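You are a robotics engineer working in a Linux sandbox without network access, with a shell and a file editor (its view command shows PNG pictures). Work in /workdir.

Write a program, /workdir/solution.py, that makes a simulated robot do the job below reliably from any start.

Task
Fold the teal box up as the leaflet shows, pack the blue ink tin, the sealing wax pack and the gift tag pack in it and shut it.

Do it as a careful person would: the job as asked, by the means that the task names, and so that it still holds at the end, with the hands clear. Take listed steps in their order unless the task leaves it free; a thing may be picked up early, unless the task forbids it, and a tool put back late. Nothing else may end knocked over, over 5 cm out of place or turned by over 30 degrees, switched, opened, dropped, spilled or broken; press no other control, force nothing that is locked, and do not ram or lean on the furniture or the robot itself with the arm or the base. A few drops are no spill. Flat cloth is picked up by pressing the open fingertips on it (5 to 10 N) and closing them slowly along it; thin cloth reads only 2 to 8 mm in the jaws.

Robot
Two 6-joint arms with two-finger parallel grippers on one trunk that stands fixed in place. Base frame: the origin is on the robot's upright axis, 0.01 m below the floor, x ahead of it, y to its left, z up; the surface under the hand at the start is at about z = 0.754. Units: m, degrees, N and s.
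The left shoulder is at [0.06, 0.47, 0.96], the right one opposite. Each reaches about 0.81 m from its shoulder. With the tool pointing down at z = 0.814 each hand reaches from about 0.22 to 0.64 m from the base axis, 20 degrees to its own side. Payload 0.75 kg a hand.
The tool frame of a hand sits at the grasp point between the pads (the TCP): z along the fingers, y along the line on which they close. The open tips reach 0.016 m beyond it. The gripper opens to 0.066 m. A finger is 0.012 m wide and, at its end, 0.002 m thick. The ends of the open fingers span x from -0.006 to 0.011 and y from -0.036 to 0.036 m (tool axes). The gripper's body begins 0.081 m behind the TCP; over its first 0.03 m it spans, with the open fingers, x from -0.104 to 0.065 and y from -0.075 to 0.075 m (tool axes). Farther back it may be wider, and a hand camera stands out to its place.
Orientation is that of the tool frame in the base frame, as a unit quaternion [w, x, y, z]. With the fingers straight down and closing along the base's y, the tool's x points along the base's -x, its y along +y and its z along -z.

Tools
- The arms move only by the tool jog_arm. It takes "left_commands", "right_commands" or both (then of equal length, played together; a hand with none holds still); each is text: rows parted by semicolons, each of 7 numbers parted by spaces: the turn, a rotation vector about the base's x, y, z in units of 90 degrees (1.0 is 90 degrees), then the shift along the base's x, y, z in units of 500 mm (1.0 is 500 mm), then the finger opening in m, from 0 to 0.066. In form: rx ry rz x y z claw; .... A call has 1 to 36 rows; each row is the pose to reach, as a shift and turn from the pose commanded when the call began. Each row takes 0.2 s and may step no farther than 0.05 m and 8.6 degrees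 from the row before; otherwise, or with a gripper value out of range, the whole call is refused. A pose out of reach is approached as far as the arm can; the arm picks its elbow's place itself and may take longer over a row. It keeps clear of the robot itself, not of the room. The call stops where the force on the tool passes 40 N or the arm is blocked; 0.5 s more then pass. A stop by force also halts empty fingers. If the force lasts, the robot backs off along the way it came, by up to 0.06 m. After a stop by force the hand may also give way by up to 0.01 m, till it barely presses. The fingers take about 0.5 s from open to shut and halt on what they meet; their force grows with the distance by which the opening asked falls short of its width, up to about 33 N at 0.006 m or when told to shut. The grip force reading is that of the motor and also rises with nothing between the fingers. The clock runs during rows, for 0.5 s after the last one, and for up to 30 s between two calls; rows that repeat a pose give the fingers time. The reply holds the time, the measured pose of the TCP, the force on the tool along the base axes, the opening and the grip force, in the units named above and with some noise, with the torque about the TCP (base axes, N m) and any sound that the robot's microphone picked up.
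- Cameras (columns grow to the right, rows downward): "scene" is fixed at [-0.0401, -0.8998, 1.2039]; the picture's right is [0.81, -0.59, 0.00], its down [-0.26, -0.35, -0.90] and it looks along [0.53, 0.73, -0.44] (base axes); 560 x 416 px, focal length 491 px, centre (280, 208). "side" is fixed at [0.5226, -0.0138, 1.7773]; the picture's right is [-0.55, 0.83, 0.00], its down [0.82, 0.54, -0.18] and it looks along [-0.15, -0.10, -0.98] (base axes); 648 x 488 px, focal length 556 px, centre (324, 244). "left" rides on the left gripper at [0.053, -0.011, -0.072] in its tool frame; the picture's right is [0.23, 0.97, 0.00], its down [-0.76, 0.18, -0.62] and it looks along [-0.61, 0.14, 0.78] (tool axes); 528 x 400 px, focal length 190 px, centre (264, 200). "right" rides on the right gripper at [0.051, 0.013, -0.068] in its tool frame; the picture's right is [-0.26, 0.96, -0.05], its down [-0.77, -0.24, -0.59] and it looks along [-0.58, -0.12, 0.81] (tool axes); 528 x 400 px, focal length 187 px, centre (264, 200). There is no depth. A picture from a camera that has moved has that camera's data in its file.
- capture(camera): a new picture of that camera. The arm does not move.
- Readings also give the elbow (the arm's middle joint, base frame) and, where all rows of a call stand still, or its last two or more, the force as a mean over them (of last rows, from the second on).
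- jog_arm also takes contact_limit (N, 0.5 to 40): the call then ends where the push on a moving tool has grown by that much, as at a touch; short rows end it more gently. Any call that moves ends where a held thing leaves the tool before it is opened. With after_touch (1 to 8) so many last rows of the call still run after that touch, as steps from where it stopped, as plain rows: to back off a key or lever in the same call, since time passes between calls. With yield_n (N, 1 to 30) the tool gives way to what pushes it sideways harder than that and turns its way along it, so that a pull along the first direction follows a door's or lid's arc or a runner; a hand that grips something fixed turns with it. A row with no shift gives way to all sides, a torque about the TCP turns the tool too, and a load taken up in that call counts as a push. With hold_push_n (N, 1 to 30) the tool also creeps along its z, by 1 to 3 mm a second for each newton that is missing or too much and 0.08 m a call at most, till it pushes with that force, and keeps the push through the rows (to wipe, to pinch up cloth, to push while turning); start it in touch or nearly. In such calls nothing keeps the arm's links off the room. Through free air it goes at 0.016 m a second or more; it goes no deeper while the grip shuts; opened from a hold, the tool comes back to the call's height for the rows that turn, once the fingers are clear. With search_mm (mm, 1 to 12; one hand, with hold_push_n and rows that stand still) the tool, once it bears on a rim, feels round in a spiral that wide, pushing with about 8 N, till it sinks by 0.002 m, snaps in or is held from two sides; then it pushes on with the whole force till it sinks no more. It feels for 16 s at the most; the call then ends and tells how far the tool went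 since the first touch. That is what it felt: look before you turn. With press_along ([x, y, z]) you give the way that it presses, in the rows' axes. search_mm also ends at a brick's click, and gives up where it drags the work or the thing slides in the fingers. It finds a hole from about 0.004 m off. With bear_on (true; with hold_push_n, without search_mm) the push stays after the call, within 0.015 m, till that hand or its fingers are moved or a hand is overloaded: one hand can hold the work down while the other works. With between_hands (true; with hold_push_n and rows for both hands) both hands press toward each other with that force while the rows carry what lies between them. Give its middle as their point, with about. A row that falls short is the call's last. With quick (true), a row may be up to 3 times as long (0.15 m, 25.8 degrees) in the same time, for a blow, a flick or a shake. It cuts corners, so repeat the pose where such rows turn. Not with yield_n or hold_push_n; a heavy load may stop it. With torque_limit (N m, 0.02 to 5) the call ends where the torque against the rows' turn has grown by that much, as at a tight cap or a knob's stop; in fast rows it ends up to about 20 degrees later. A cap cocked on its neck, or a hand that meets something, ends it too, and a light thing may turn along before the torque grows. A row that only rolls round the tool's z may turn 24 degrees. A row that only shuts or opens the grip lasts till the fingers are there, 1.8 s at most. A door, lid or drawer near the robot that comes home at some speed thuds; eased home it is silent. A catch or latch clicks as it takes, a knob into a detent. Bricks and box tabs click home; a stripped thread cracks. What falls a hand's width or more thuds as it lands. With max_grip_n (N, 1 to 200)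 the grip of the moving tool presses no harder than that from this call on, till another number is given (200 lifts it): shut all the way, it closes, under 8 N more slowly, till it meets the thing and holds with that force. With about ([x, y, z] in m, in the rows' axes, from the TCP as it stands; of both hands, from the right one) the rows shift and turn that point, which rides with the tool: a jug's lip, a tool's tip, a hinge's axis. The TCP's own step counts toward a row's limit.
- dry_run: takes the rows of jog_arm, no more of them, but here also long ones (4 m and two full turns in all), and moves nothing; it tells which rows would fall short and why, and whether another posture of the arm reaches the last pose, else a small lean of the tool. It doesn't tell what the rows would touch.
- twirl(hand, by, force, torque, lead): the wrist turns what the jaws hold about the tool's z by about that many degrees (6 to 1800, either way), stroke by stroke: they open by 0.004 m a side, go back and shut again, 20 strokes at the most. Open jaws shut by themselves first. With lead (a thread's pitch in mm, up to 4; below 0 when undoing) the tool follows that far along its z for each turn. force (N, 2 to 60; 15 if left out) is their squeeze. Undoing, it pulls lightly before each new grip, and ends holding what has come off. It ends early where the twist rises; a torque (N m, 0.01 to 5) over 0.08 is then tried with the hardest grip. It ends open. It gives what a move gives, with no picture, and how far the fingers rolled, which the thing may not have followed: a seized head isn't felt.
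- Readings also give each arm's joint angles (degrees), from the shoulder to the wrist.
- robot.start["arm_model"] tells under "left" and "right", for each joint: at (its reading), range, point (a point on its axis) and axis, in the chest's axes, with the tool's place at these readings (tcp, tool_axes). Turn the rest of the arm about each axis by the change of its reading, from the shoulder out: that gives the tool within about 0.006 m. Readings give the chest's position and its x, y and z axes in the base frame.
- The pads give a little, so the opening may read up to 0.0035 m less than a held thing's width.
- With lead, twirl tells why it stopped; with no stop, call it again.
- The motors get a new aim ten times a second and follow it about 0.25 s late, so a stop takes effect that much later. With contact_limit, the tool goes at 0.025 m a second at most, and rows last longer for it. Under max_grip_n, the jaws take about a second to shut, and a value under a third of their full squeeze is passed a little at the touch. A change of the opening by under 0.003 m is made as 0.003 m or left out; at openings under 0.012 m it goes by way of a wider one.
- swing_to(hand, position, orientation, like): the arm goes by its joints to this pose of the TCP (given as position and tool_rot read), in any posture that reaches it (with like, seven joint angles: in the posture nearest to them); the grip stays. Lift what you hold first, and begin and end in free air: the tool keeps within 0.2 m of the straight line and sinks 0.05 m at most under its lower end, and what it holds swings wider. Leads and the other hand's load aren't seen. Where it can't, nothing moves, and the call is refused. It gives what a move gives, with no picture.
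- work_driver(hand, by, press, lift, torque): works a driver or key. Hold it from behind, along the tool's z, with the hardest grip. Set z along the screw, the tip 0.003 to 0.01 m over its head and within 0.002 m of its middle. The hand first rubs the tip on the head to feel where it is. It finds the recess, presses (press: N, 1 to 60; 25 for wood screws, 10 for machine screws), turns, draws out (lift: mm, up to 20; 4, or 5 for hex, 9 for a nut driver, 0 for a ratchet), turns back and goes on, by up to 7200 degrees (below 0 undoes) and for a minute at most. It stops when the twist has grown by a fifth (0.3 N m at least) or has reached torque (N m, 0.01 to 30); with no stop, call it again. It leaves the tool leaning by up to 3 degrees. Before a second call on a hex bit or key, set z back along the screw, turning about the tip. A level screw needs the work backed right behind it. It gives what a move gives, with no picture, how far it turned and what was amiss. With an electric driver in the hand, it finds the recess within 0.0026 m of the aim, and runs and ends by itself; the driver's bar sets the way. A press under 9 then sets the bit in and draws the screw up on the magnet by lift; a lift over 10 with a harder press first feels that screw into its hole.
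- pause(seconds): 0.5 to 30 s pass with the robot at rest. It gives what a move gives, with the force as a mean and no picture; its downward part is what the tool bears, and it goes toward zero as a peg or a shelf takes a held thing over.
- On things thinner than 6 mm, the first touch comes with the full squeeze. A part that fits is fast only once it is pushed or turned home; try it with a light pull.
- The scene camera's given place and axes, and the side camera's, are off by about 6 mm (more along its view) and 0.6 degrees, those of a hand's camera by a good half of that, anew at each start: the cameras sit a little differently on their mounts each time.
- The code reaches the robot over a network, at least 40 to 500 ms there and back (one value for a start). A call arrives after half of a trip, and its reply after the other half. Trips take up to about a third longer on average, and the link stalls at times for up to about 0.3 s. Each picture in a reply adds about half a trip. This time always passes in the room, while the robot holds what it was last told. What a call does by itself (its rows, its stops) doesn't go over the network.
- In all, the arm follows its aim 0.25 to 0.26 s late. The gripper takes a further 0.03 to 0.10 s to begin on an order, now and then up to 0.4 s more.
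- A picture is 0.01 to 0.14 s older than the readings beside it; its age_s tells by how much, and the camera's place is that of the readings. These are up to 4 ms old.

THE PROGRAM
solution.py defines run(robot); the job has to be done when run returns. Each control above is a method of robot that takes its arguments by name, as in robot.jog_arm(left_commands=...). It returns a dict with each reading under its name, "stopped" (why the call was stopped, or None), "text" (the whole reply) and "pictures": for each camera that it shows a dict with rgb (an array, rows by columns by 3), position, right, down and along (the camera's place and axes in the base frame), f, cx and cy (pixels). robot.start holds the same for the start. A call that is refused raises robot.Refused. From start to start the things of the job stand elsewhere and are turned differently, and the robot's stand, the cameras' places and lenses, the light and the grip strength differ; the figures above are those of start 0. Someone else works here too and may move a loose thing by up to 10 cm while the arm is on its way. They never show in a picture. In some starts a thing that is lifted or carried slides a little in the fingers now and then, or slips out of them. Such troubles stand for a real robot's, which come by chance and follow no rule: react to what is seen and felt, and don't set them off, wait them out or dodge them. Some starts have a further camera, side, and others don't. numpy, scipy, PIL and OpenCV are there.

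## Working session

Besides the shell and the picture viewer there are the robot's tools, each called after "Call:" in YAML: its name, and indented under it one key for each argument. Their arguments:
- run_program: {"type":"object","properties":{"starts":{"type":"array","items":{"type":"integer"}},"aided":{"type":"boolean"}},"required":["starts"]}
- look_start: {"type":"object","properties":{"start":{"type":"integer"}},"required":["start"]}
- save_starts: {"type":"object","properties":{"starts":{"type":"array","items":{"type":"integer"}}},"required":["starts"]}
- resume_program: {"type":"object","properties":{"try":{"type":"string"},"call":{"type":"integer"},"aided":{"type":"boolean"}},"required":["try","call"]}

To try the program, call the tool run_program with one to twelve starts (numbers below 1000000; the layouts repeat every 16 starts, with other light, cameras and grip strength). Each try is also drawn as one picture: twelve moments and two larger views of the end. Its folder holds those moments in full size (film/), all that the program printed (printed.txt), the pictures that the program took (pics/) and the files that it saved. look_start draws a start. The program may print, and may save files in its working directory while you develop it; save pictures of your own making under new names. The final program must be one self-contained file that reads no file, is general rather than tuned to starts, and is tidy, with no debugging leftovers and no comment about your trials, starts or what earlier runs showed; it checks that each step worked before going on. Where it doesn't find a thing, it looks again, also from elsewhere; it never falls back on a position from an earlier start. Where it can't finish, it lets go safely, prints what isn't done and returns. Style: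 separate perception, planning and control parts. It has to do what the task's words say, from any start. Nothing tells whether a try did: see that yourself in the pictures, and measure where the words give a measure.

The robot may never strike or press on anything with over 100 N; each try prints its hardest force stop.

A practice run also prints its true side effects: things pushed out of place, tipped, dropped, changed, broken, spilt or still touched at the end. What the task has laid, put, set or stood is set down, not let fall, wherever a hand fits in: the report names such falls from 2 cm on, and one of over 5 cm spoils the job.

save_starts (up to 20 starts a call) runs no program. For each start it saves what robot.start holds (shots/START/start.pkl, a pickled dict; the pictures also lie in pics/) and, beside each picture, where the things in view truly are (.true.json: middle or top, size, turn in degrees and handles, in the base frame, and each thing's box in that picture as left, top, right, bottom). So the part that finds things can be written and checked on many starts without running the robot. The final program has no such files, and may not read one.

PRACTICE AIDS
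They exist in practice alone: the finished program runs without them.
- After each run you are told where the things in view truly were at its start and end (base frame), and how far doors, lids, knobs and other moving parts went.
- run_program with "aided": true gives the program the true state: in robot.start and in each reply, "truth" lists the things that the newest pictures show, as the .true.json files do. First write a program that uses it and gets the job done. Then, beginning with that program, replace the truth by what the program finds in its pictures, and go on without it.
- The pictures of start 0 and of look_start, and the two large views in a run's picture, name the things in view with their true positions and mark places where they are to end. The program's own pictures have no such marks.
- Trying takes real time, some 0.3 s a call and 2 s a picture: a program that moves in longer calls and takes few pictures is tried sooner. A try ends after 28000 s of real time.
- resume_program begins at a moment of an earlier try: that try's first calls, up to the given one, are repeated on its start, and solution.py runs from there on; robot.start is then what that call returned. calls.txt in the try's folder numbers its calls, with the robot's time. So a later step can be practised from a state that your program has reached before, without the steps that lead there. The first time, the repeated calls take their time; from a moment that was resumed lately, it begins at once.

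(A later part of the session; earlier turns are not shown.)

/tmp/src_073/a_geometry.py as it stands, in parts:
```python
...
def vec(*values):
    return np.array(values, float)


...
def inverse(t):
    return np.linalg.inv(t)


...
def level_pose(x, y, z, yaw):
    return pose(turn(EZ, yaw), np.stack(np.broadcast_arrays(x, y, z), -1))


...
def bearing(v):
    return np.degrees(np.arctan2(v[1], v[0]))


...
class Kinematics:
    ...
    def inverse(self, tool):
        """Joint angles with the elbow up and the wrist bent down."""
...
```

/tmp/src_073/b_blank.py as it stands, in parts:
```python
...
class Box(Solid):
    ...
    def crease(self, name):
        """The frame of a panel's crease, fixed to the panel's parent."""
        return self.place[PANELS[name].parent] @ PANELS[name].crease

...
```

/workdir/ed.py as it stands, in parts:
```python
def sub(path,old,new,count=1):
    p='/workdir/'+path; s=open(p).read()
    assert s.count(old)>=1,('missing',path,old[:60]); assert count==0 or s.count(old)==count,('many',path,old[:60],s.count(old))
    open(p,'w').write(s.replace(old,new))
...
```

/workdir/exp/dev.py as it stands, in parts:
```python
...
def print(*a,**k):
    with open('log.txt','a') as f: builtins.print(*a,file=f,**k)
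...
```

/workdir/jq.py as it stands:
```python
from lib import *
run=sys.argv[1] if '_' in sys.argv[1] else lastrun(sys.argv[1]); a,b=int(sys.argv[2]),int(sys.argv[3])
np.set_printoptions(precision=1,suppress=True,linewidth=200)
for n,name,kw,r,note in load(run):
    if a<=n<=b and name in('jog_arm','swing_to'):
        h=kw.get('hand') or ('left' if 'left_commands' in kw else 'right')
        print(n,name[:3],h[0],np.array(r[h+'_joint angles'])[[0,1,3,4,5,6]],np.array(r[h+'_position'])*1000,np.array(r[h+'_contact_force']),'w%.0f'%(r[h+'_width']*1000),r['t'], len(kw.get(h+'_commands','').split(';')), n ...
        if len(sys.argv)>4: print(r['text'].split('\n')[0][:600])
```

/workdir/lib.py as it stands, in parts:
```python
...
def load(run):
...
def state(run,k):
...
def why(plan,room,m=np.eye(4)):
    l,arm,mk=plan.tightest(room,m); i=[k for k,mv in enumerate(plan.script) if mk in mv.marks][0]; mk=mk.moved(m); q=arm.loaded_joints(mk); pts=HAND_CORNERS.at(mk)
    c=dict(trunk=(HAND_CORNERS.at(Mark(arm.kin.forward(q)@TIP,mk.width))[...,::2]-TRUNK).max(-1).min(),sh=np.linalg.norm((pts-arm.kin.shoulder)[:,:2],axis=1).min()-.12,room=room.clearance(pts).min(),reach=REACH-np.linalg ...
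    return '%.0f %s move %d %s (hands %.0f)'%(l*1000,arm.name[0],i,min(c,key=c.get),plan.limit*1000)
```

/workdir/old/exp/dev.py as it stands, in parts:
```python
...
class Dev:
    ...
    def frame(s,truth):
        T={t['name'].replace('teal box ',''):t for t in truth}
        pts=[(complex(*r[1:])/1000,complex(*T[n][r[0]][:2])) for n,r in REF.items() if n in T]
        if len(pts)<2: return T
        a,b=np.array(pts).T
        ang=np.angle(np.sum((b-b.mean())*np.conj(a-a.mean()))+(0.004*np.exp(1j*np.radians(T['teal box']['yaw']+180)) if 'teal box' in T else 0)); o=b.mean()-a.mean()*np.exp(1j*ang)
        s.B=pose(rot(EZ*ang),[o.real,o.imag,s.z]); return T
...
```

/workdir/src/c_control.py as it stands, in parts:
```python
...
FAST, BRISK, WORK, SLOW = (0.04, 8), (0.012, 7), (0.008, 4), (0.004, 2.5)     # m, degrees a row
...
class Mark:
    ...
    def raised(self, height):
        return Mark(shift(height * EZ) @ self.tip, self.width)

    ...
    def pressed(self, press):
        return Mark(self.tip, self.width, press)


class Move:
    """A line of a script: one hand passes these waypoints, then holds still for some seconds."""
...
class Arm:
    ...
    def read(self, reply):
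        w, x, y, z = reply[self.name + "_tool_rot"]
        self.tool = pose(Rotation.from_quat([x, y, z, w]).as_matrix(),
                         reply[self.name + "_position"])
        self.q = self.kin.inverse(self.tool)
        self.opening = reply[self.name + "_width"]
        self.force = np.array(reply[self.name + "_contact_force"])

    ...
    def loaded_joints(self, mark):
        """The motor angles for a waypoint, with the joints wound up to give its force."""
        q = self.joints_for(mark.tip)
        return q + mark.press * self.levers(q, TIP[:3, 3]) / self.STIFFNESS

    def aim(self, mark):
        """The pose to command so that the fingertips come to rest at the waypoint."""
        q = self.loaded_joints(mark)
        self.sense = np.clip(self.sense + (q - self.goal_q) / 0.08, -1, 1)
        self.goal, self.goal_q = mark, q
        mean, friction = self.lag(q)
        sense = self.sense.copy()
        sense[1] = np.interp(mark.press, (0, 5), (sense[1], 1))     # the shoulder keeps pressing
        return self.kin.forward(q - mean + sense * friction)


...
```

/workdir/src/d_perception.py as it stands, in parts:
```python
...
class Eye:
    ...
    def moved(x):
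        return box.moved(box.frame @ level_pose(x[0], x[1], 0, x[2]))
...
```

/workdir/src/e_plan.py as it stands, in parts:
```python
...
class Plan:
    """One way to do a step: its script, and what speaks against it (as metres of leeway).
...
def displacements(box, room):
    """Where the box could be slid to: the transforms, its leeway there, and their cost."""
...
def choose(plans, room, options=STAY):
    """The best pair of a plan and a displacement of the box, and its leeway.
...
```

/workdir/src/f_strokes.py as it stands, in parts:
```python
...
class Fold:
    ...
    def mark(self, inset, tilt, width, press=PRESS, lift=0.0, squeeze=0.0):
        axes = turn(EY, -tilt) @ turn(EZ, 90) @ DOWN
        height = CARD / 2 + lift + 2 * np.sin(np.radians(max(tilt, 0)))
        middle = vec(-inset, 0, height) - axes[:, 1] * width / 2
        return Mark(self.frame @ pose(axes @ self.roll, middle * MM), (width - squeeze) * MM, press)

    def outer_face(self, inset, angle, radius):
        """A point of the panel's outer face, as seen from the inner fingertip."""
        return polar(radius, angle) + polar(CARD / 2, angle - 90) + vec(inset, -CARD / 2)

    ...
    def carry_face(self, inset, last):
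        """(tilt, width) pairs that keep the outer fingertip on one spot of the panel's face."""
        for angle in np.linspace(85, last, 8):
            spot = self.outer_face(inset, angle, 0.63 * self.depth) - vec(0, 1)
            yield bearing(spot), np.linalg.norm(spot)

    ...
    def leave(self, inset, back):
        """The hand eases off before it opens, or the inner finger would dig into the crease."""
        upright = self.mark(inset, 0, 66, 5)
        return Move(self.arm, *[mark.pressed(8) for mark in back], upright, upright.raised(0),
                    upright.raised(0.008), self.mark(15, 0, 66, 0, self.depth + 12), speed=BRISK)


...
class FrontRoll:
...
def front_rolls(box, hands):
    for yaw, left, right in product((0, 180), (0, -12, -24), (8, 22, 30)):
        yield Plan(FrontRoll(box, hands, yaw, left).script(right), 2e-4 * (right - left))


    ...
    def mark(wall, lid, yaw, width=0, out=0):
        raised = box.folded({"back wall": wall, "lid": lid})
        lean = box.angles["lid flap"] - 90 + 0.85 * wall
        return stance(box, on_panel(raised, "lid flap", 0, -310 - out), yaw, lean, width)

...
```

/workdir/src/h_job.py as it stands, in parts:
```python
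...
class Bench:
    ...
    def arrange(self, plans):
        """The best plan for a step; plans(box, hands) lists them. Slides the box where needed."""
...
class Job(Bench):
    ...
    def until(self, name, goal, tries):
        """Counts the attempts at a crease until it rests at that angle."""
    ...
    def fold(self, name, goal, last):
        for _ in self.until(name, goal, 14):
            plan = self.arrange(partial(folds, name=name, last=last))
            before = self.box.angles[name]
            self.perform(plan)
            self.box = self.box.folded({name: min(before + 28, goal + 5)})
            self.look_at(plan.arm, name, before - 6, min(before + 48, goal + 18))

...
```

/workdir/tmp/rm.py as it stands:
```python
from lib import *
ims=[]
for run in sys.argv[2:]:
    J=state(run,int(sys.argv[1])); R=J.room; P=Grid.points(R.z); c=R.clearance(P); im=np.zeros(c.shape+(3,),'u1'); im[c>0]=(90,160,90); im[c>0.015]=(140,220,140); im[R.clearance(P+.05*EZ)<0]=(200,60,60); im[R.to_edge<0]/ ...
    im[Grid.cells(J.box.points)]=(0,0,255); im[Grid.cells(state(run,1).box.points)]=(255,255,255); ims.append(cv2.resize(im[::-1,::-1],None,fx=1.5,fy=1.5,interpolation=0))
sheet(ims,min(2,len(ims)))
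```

View /workdir/tmp/m.png

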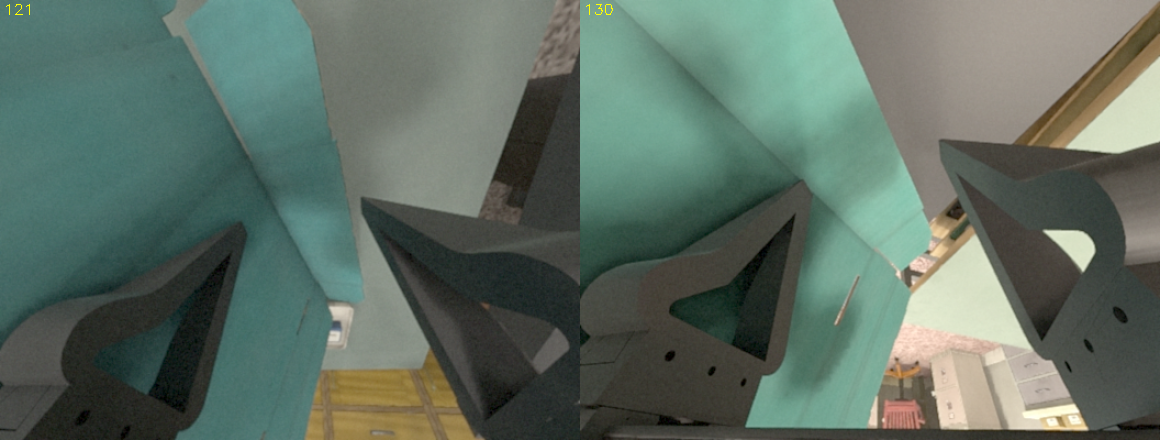

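```bash
cd /workdir && ./py - <<'E'
from ed import *
sub('src/c_control.py','np.interp(mark.press, (0, 5), (sense[1], 1))     # the shoulder keeps pressing','np.interp(mark.press, (12, 22), (sense[1], 1))    # it keeps up a hard press')
f='src/f_strokes.py'
sub(f,'''            spot = self.outer_face(inset, angle, 0.63 * self.depth) - vec(0, 1)''','''            spot = self.outer_face(inset, angle, min(0.63 * self.depth, 0.78 * inset)) - vec(0, 1)''')
sub(f,'''or the inner finger would dig into the crease."""
        upright = self.mark(inset, 0, 66, 5)
        return Move(self.arm, *[mark.pressed(8) for mark in back], upright, upright.raised(0),
                    upright.raised(0.008), self.mark(15, 0, 66, 0, self.depth + 12), speed=BRISK)''','''or the inner finger would dig into the card."""
        upright = self.mark(inset, 0, 66, 0)
        return Move(self.arm, *[mark.pressed(5) for mark in (back[0], *back)], upright,
                    upright.raised(0.008), self.mark(15, 0, 66, 0, self.depth + 12), speed=BRISK)''')
sub('src/h_job.py','''        for _ in self.until(name, goal, 14):
            plan = self.arrange(partial(folds, name=name, last=last))
            before = self.box.angles[name]
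''','''        farther = 0
        for _ in self.until(name, goal, 16):
            before = self.box.angles[name]
            farther = min(farther + 3 * (before > 78), 9)
            plan = self.arrange(partial(folds, name=name, last=last + farther))
''')
E
W=130 ./seg 074 28 'lock' | grep -v '^ [0-9]* |' ; cat > tmp/lk.py <<'E'
from lib import *
J=state('074_start28',7); P=list(front_rolls(J.box,J.hands)); D=displacements(J.box,J.room); p,m,l=choose(P,J.room,D); print(J.box.frame[:2,3],bearing(J.box.frame[:2,0]),len(D[0]),why(p,J.room,m),[round(q.limit*1000) for q in P]); C=D[0]@J.box.frame; print(C[:,0,3].min(),C[:,0,3].max(),C[:,1,3].min(),C[:,1,3].max())
E
./py tmp/lk.py; ./py tmp/rm.py 7 074_start28 074_start23
```

```text
== lock the front wall: [l6 -27 -> 425 -160 0] [r17 25] 358 glimpse 0.91 moved 1 0 0 err -2 5 0.1
 360 NS=89 NFE=84 NBE=91 FW=24 WT=1 FFE=84 FBE=90 FS=86 | box 0 -4 0 | r e 0 -1 -1 w2 g0 F 1 0 4
 364 NS=84 | box -30 -75 -15 | r e 1 -1 -1 w30 g0 F 0 0 -4
 370 met 0.85 moved -3 2 0 err -3 3 0.1
 [l6 -20]
FAILED the hands have no room for it
[ 0.43 -0.08] 15.2030914948043 2747 -27 l move 11 joint (hands -9) [-10, -12, -7, -10, -6, 3, -9, 10, 25, 6, 6, 6, 19, 21, 21, 25, 25, 25]
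0.38500000000000006 0.49500000000000005 -0.38 0.06000000000000005
```

View /workdir/tmp/m.png

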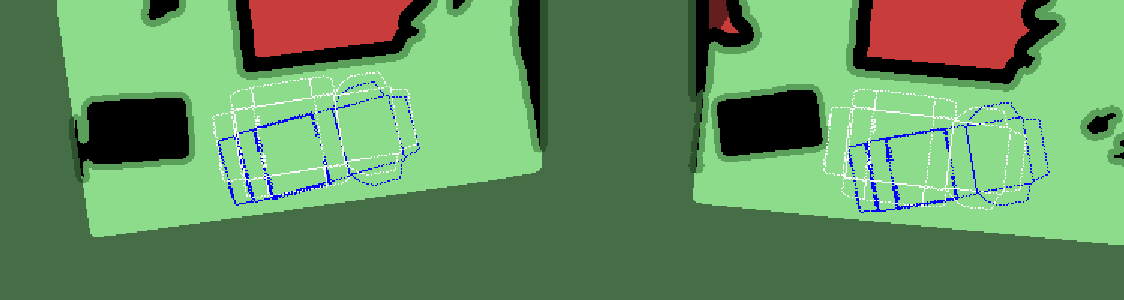

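```bash
cd /workdir && cat > tmp/lk.py <<'E'
from lib import *
J=state('074_start28',7); P=list(front_rolls(J.box,J.hands)); R=J.room
print(J.hands.left.kin.low,J.hands.left.kin.high,J.hands.left.calibration[:6],J.hands.right.calibration[:6])
class Sub:
    def __init__(s,p,arm): s.script=[m if m.arm is arm else Move(arm) for m in p.script]; s.limit=p.limit
    tightest=Plan.tightest
for x,y in ((.425,-.16),(.42,-.1),(.41,-.04),(.40,.02),(.45,-.1)):
  for yaw in (-15,0,15,30):
    m=level_pose(x,y,R.z,yaw)@inverse(J.box.frame)
    print(x,y,yaw,[why(Sub(P[i],a),R,m).split(' (')[0].replace(' move ','') for i,a in [(i,J.hands.left) for i in (0,6,9,15)]+[(i,J.hands.right) for i in (0,1,2)]])
m=level_pose(.425,-.16,R.z,0)@inverse(J.box.frame); l,a,mk=P[6].tightest(R,m); print(a.loaded_joints(mk.moved(m)))
E
./py tmp/lk.py
```

```text
[-175. -104.    2. -175. -105. -175.] [175.  70. 178. 175. 126. 175.] [-0.06  0.79 -0.72  1.04  2.    0.23] [-0.96  0.69 -0.28  3.42  1.07  1.63]
0.425 -0.16 -15 ['-48 l11 reach', '6 l9 joint', '-66 l3 joint', '-66 l3 joint', '-1 r18 reach', '-37 r19 joint', '-49 r18 reach']
0.425 -0.16 0 ['-46 l11 reach', '-27 l11 joint', '-64 l3 joint', '-64 l3 joint', '-8 r19 joint', '-44 r18 reach', '-64 r18 reach']
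0.425 -0.16 15 ['-50 l11 reach', '-50 l9 joint', '-62 l3 joint', '-62 l3 joint', '-4 r18 reach', '-47 r18 reach', '-71 r18 reach']
0.425 -0.16 30 ['-61 l11 reach', '-73 l11 reach', '-62 l11 reach', '-75 l11 reach', '4 r18 reach', '-43 r18 reach', '-68 r18 reach']
0.42 -0.1 -15 ['5 l11 reach', '51 l12 wrist', '-107 l3 joint', '-107 l3 joint', '-35 r18 reach', '-62 r18 reach', '-78 r18 reach']
0.42 -0.1 0 ['8 l11 reach', '25 l3 wrist', '-119 l3 joint', '-119 l3 joint', '-42 r18 reach', '-77 r18 reach', '-97 r18 reach']
0.42 -0.1 15 ['5 l11 reach', '-7 l3 wrist', '-167 l3 joint', '-167 l3 joint', '-42 r18 reach', '-84 r18 reach', '-107 r18 reach']
0.42 -0.1 30 ['-329 l3 joint', '-329 l3 joint', '-21 l11 joint', '-45 l11 joint', '-36 r18 reach', '-83 r18 reach', '-107 r18 reach']
0.41 -0.04 -15 ['42 l3 room', '33 l12 wrist', '-145 l3 joint', '-145 l3 joint', '-69 r18 reach', '-93 r18 reach', '-107 r18 reach']
0.41 -0.04 0 ['36 l4 wrist', '22 l5 wrist', '-166 l3 joint', '-166 l3 joint', '-78 r18 reach', '-111 r18 reach', '-129 r18 reach']
0.41 -0.04 15 ['8 l4 wrist', '-0 l4 wrist', '-228 l3 joint', '-251 l3 joint', '-81 r18 reach', '-121 r18 reach', '-143 r18 reach']
0.41 -0.04 30 ['-387 l4 joint', '-387 l4 joint', '-20 l0 wrist', '-20 l4 wrist', '-77 r18 reach', '-122 r18 reach', '-146 r18 reach']
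0.4 0.02 -15 ['24 l3 room', '17 l12 wrist', '-177 l3 joint', '-180 l3 joint', '-106 r18 reach', '-128 r18 reach', '-141 r19 joint']
0.4 0.02 0 ['35 l4 wrist', '12 l5 wrist', '-202 l3 joint', '-210 l3 joint', '-118 r18 reach', '-148 r18 reach', '-165 r18 reach']
0.4 0.02 15 ['9 l4 wrist', '-6 l4 wrist', '-263 l3 joint', '-298 l3 joint', '-123 r18 reach', '-161 r18 reach', '-182 r18 reach']
0.4 0.02 30 ['-17 l4 wrist', '-375 l3 joint', '-375 l3 joint', '-375 l3 joint', '-121 r18 reach', '-165 r18 reach', '-188 r18 reach']
0.45 -0.1 -15 ['-37 l11 joint', '49 l9 joint', '-94 l3 joint', '-94 l3 joint', '-57 r18 reach', '-86 r18 reach', '-102 r18 reach']
0.45 -0.1 0 ['-37 l11 joint', '31 l3 wrist', '-101 l3 joint', '-101 l3 joint', '-63 r18 reach', '-100 r18 reach', '-120 r18 reach']
0.45 -0.1 15 ['-37 l11 joint', '-1 l3 wrist', '-128 l3 joint', '-128 l3 joint', '-63 r18 reach', '-106 r18 reach', '-129 r18 reach']
0.45 -0.1 30 ['-45 l9 joint', '-169 l3 joint', '-45 l9 joint', '-51 l9 joint', '-56 r18 reach', '-103 r18 reach', '-128 r18 reach']
[-67.82  74.73  22.38  23.76  74.24 -72.18]
```

```bash
cd /workdir && cat > locks.py <<'E'
"""FW/WT/IW along the end of each lock attempt"""
import sys,glob,re
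for d in sorted(sum([glob.glob(f'runs/{p}*') for p in sys.argv[1:]],[])):
    t=open(d+'/log.txt').read()
    for s in t.split('== ')[1:]:
        if not s.startswith('lock'): continue
        A=dict(FW=0,WT=0,IW=0)
        for part in s.split('glimpse')[1:]:
            o=[]; k=0
            for l in part.split('\n')[1:]:
                if 'click' in l: o.append('C'*l.count('click'))
                elif '! ' in l: o.append('!')
                elif ' | ' in l:
                    k+=1; old=dict(A); A.update({a:int(b) for a,b in re.findall(r' (FW|WT|IW)=(-?\d+)',l)})
                    if k>=8 and old!=A: o.append('%d:%d/%d/%d'%(k,*A.values()))
            if k>4: print(d[5:].replace('start',''),' '.join(o))
E
python3 locks.py 073 074
```

```text
073_13 8:88/97/57 10:90/71/109 11:90/69/109 12:89/75/92 13:90/70/110 14:90/70/109 15:90/73/108 16:90/75/105 CC 19:90/87/94 20:90/90/90 22:90/90/88
073_14 8:89/97/58 10:89/70/110 11:89/70/109 12:89/76/103 13:90/76/103 15:90/79/103 CC 16:90/80/100 19:90/89/92 20:90/91/89 22:90/91/87
073_15 8:88/97/57 10:90/70/110 11:90/70/109 12:90/76/103 13:90/77/103 14:90/76/103 15:90/79/102 CC 16:90/80/100 19:90/91/90 20:90/92/88 22:90/92/86
073_2 8:89/97/58 10:89/72/101 11:89/70/108 12:89/76/103 13:90/76/103 15:90/80/101 CC 19:90/90/91 22:90/90/89
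073_4 8:89/97/56 10:90/70/110 12:90/76/103 15:90/78/103 16:90/80/100 CC 19:90/89/91 20:90/92/89 22:90/92/87
073_6 8:89/97/58 10:90/70/110 12:90/75/93 13:90/70/110 14:90/68/110 15:90/74/106 16:90/76/104 CC 19:90/90/91 21:90/91/90 22:90/91/88
073_9 8:88/97/58 10:90/71/110 12:90/76/103 15:90/78/103 16:90/80/101 CC 19:90/85/96 20:90/90/90 22:90/92/87
074_19 8:88/96/58 10:90/70/110 ! !
074_19 9:90/76/104 10:90/74/104 11:90/77/104 12:90/78/102 CC 14:90/80/100 16:90/83/97 17:90/85/95 18:90/91/88
074_21 ! 8:88/56/98 10:90/61/118 11:90/59/118 12:90/52/113 13:90/59/121 14:90/59/119 15:90/60/119 18:90/61/118 19:90/64/116 20:90/65/114 21:90/67/113 22:90/70/108 23:89/58/102 24:52/39/70
074_21 ! 8:88/52/100 9:90/60/120 11:89/57/108 12:90/60/120 15:90/62/118 18:90/69/111 19:90/71/109 20:90/73/107 CC 21:90/85/94
074_23 ! 8:89/97/59 9:89/97/55 10:90/70/110 12:90/76/103 15:90/78/103 16:90/79/101 CC 19:90/90/90 20:90/92/89 22:90/95/84
074_24 ! ! 8:90/98/55 9:90/96/57 10:90/69/109 11:90/69/110 12:90/72/97 13:90/70/110 15:90/74/106 16:90/76/104 18:90/78/103 CC 19:90/82/99 20:90/83/97 21:90/84/96 22:90/90/89
074_26 8:88/70/83 10:90/70/111 11:90/67/111 12:90/62/104 13:90/66/114 14:90/64/114 15:90/65/114 18:90/67/113 CC 19:90/83/97 20:90/86/94 22:90/88/91
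074_27 9:87/74/81 10:90/70/110 11:90/66/110 12:90/64/102 13:90/68/112 14:90/65/112 15:90/67/112 16:90/68/112 CC 19:90/82/99 20:90/84/97 21:90/85/96 22:90/86/93
074_29 ! 8:88/97/56 9:88/96/55 10:89/72/100 11:89/71/108 12:89/76/102 13:89/78/102 14:89/78/101 CC 15:89/80/101 18:89/80/100 19:89/91/90 20:89/92/88 22:89/92/86
074_31 ! 8:89/97/58 9:89/97/55 10:89/71/103 11:89/71/109 12:89/76/103 15:89/78/103 CC 16:89/80/100 19:89/90/91 20:89/92/88 21:89/94/87 22:89/94/84
```

```bash
cd /workdir && for s in 21 26 27 24; do echo "-- $s"; ./seg 074 $s lock | sed -E 's/ (NFE|FFE|NS|FS|NBE|FBE)=[0-9]+//g' | grep -E '^==|glimpse|! |r e .* [23][0-9]$' | cut -c1-120; done; echo -- 19; ./lk 074 19 60 | sed -n '12,26p'
```

```text
-- 21
== lock the front wall: [l7 10 -> 350 -160 -5] [r17 25] 371 glimpse 0.77 moved -1 0 0 err 1 3 0.5
 [l7 10] 385 glimpse 0.67 moved 0 2 0 err 2 5 0.3
 388 | box -2 -3 -1 | r e 0 -1 -1 w10 g0 F -1 -3 26
 ! 393 stopped in row 4 (left hand): the held thing left the tool
 426 IW=118 WT=61 | box -1 -3 -1 tilt 2 | r e -1 0 0 w0 g0 F 5 3 30
 [l7 10] 447 glimpse 0.85 moved 0 0 0 err 2 3 0.6 WT 49/39 IW 60/70
 450 | box -2 -3 0 | r e -1 -3 -1 w10 g0 F -1 0 25
 ! 459 stopped in row 2 (left hand): the held thing left the tool
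 486 | box -2 -3 -1 tilt 2 | r e 0 -1 0 w0 g0 F -1 -1 29
 ! 493 heard: click, click
-- 26
== lock the front wall: [l8 16 -> 345 -180 -10] [r16 25] 304 glimpse 0.85 moved 1 0 0 err -2 1 -0.2
 [l8 15] 318 glimpse 0.64 moved 1 0 1 err -2 0 1.1
 321 | box 3 0 0 | r e -1 0 0 w9 g0 F -1 -1 23
 357 IW=113 WT=67 | box 3 0 0 tilt 2 | r e -1 1 -1 w0 g0 F 0 -1 28
 ! 358 heard: click, click
-- 27
== lock the front wall: [l8 12 -> 375 -180 -20] [r17 25] 390 glimpse 0.71 moved 0 1 0 err -1 2 0.4
 [l8 13] 403 glimpse 0.57 moved -1 -3 1 err -3 -2 0.7
 406 | box 2 0 0 | r e 0 0 -1 w10 g0 F 0 0 22
 442 | box 1 -1 0 tilt 2 | r e -2 1 -1 w0 g0 F 1 2 29
 ! 443 heard: click, click
-- 24
== lock the front wall: [l8 13 -> 355 -180 -10] [r16 25] 287 glimpse 0.43 moved 3 -37 0 err 4 -36 0.3
 [l8 10] 309 glimpse 0.63 moved 0 -4 0 err 2 -4 0.3
 312 | box -1 0 0 | r e -2 0 0 w10 g0 F 1 0 25
 ! 321 stopped in row 4 (left hand): the held thing left the tool
 ! 325 stopped in row 2 (left hand): the held thing left the tool
 352 IW=103 WT=78 | box 1 -1 0 tilt 2 | r e -1 0 -1 w0 g0 F 0 -1 28
 ! 353 heard: click, click
-- 19
 320 IW=51 WT=87 | box 1 -1 0 | l e 4 -1 3 w36 F -1 9 5
 322 IW=58 WT=91 | box 1 -1 0 | l e 4 -2 4 w30 F -1 10 4
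 324 WT=96 | box 1 -1 0 | l e 2 0 0 w32 F 3 -3 17
 326 | box 1 -1 0 | l e 1 -1 2 w33 F -3 11 1
 328 FW=90 IW=110 WT=70 | box 1 -1 0 | l e 3 -2 3 w8 F 0 9 3
 331 | box -1 2 -1 | l e 0 -1 0 w12 F 6 -19 -7
 ! 332 left hand out of reach, : row 1 (row 1: the arm can't take that pose from this posture
 ! 333 stopped (left hand): the held thing left the tool
 343 met 0.73 moved -9 5 -4 err 0 1 0.1 FW 92/90 WT 90/75 IW 90/104 FBE 90/60 NBE 90/74
 [l15 15 -> 400 -160 -15] [r8 25] 345 glimpse 0.82 moved 0 -1 1 err 0 0 0.6 WT 90/75 IW 90/104 FBE 90/60 NBE 90/74
 347 IW=104 WT=76 | box 1 -1 0 | r e 2 -3 -2 w2 F -1 0 1
 349 | box 59 3 -11 tilt 1 | r e 0 -1 0 w2 F -6 -6 3
 351 | box 59 3 -11 | r e 1 -1 0 w30 F 0 1 -4
 356 met 0.74 moved -1 -1 0 err -1 -2 0.1 WT 90/76 IW 90/103 FBE 90/60 NBE 90/74
 [l15 16] 358 glimpse 0.53 moved -1 0 0 err -1 -2 0.0 WT 90/76 IW 90/103 FBE 90/60 NBE 90/74
```

```bash
cd /workdir && ./seg 074 19 lock | head -8 | cut -c1-110; ./py jq.py 074_start19 324 333 | cut -c1-150; ./py - <<'E'
from lib import *
for n,nm,kw,r,note in load('074_start19'):
    if n in(332,): print(r['text'][:700])
E
echo; W=120 ./seg 074 19 'back wall' | grep -v -E '^ [0-9]+ \|' | head -30
```

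```text
== lock the front wall: [l7 10 -> 350 -160 -0] [r16 25] 293 glimpse 0.88 moved 2 0 0 err 1 0 0.3
 295 FS=89 FFE=84 FBE=90 FW=24 WT=1 NFE=84 NBE=91 NS=83 | box -3 0 1 | r e -3 -1 -3 w2 g0 F -4 -2 4
 297 | box -20 40 -4 | r e 0 -3 -3 w2 g0 F -2 -3 2
 299 FS=86 | box -20 40 -4 | r e -2 1 -1 w30 g0 F 0 1 -3
 305 met 0.76 moved 0 -3 1 err -1 -1 -0.1
 [l7 8] 307 glimpse 0.66 moved 0 -2 1 err -1 -3 0.4
 310 | box 1 1 0 | r e 0 0 0 w11 g0 F 1 0 24
 312 IW=5 WT=6 FW=66 FS=85 FFE=86 | box 1 -1 0 | l e 2 1 -2 w66 g0 F 4 -5 -5
325 jog l [ 74.3  64.3  45.  -24.9  62.9  84.9] [298.  -98.5 754.9] [-2.8 11.3  1.4] w33 795.1 2 [ -3.7  -1.9  -0.4   7.  -16.1  32.5]
327 jog l [ 75.3  65.9  41.7 -28.7  69.6  84.9] [299.1 -88.6 759.6] [-0.6  8.5  2.6] w8 797.3 4 [ 6.5 -3.6 -0.2 -0.3 12.1  1.1]
329 jog l [ 72.5  55.6  61.9 -23.4  49.3  83.9] [297.2 -82.6 758.1] [  6.1 -19.4  -6.9] w11 799.8 6 [-12.8   7.   -0.9   5.9   5.7  14.6]
332 jog l [ 72.5  55.5  62.  -23.3  49.3  83.8] [297.2 -82.3 758. ] [ 2.2 -3.3 -1.6] w11 805.0 6 [ 12.8  -7.    0.9  -5.9  -5.7 -14.6]
333 swi l [ 72.5  55.5  62.  -23.3  49.7  83.1] [297.2 -81.3 758.1] [-0.2 -1.2  1.3] w10 806.4 1 [0. 0. 0. 0. 0. 0.]
t: 805.0
left_position: [0.2972, -0.0823, 0.758]
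left_tool_rot: [0.187, 0.017, 0.979, -0.076]
left_contact_force: [2.2, -3.3, -1.6]
left_ft_torque: [1.43, 0.77, 0.1]
left_width: 0.0113
left_grasp_force: 29.7
left_joint angles: [72.5, 55.5, 0.0, 62.0, -23.3, 49.3, 83.8]
left_elbow: [0.1452, 0.2019, 1.0811]
left hand out of reach, approached as far as the arm can: row 1 (row 1: the arm can't take that pose from this posture; short by 0.0 m and 3.0 degrees)
right_position: [0.3447, -0.1965, 0.7522]
right_tool_rot: [-0.175, 0.7, 0.674, 0.157]
right_contact_force: [-1.0, 1.2, 24.4]
right_ft_torque: [0.15, -0.05, -0.09]
right_width: 0.0106
right_grasp_force: 0.0
right_joint angles: [32.4, 29.0, 0.

== fold the back wall up: [r0 25 -> 415 -120 20] [r9 25] 594 glimpse 0.71 moved 1 -27 0 err -1 -28 0.3 FBE 90/61 NBE 90/
 598 met 0.58 moved 1 -1 0 err -1 -1 -0.2 FBE 90/61 NBE 90/75
 [r0 25 -> 415 -120 20] [r9 25] 600 NBE=75 nwing=94 | box -2 2 1 | r e -2 0 0 w2 g30 F -2 -3 4
 606 met 0.57 moved 0 2 1 err -1 -1 -0.1 FBE 90/61 NBE 90/75
 [r0 25] 608 glimpse 0.59 moved -1 0 0 err -2 -1 0.2 FBE 90/61 NBE 90/75
 610 LF=49 fwing=96 | box 1 1 0 | l e 0 -3 5 w2 g29 F 2 -3 15
 613 LF=14 lid=92 fwing=89 FBE=67 | box 0 -2 -2 tilt 14 | r e 3 -18 1 w2 g30 F -10 -11 -1
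 614 FS=90 LF=33 lid=48 | box 1 -2 0 tilt 3 | r e 0 0 -1 w30 g0 F 0 -1 -4
 615 lid=44 | box -1 1 0 | l e 2 -1 1 w22 g0 F 4 -7 -3
 620 met 0.46 moved -2 0 -1 err -2 -1 -1.5 BW 40/-1 lid 2/44 LF 48/33 fwing 97/88 FBE 90/67 NBE 90/75
 624 met 0.57 moved -3 0 1 err -2 -1 0.7 BW 25/-1 lid 1/44 LF 25/33 FBE 90/67 NBE 90/75
 [r0 23] 626 glimpse 0.19 moved -10 12 -9 err -12 10 -8.6 BW 25/-1 lid 1/44 LF 25/33 FBE 90/67 NBE 90/75
 631 met 0.47 moved 0 0 -2 err -2 -1 -1.4 BW 40/-1 lid 2/44 LF 48/33 fwing 96/88 FBE 90/67 NBE 90/75
 635 met 0.60 moved 0 0 0 err -2 -1 0.7 BW 25/-1 lid 1/44 LF 25/33 FBE 90/67 NBE 90/75
 [r0 23] 638 | box 1 1 -1 | l e 0 -2 6 w2 g30 F 1 -1 16
 642 lid=48 | box 1 2 -1 | r e 1 0 1 w30 g0 F 1 0 -2
 648 met 0.46 moved -3 1 -2 err -4 -1 -1.0 BW 43/0 lid 2/48 LF 49/33 fwing 96/88 FBE 90/67 NBE 90/76
 652 met 0.58 moved -2 1 0 err -3 -1 0.3 BW 28/0 lid 2/48 LF 25/33 FBE 90/67 NBE 90/76
 [r0 23] 654 glimpse 0.36 moved -5 3 -4 err -8 1 -3.9 BW 28/0 lid 2/48 LF 25/33 FBE 90/67 NBE 90/76
 658 met 0.31 moved -1 0 -3 err -3 -2 -2.6 BW 49/0 lid 3/48 LF 29/33 FBE 90/67 NBE 90/76
 662 met 0.56 moved 0 1 0 err -2 -1 0.0 BW 27/0 lid 2/48 LF 25/33 FBE 90/67 NBE 90/76
 [r0 24] 665 | box 2 0 0 | l e 0 -3 5 w2 g30 F 0 0 14
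 675 met 0.42 moved -1 0 -1 err -3 -1 -1.5 BW 43/0 lid 2/48 LF 49/33 FBE 90/67 NBE 90/76
 679 met 0.56 moved -1 0 0 err -3 -1 0.3 BW 27/0 lid 2/48 LF 25/33 FBE 90/67 NBE 90/76
 [r0 23] 681 glimpse 0.36 moved -4 3 -4 err -7 2 -3.7 BW 27/0 lid 2/48 LF 25/33 FBE 90/67 NBE 90/76
 685 met 0.44 moved -1 1 -1 err -3 -1 -1.1 BW 41/0 lid 4/48 LF 49/33 FBE 90/67 NBE 90/76
 689 met 0.55 moved 0 0 0 err -3 -1 0.1 BW 27/0 lid 2/48 LF 25/33 FBE 90/67 NBE 90/76
MARK call 690 t 1636.3
```

```bash
cd /workdir && wc -l src/*.py
```

```text
  172 src/a_geometry.py
  171 src/b_blank.py
   49 src/b_hand.py
  234 src/c_control.py
  421 src/d_perception.py
  179 src/e_plan.py
  349 src/f_strokes.py
   54 src/g_packing.py
  324 src/h_job.py
 1953 total
```

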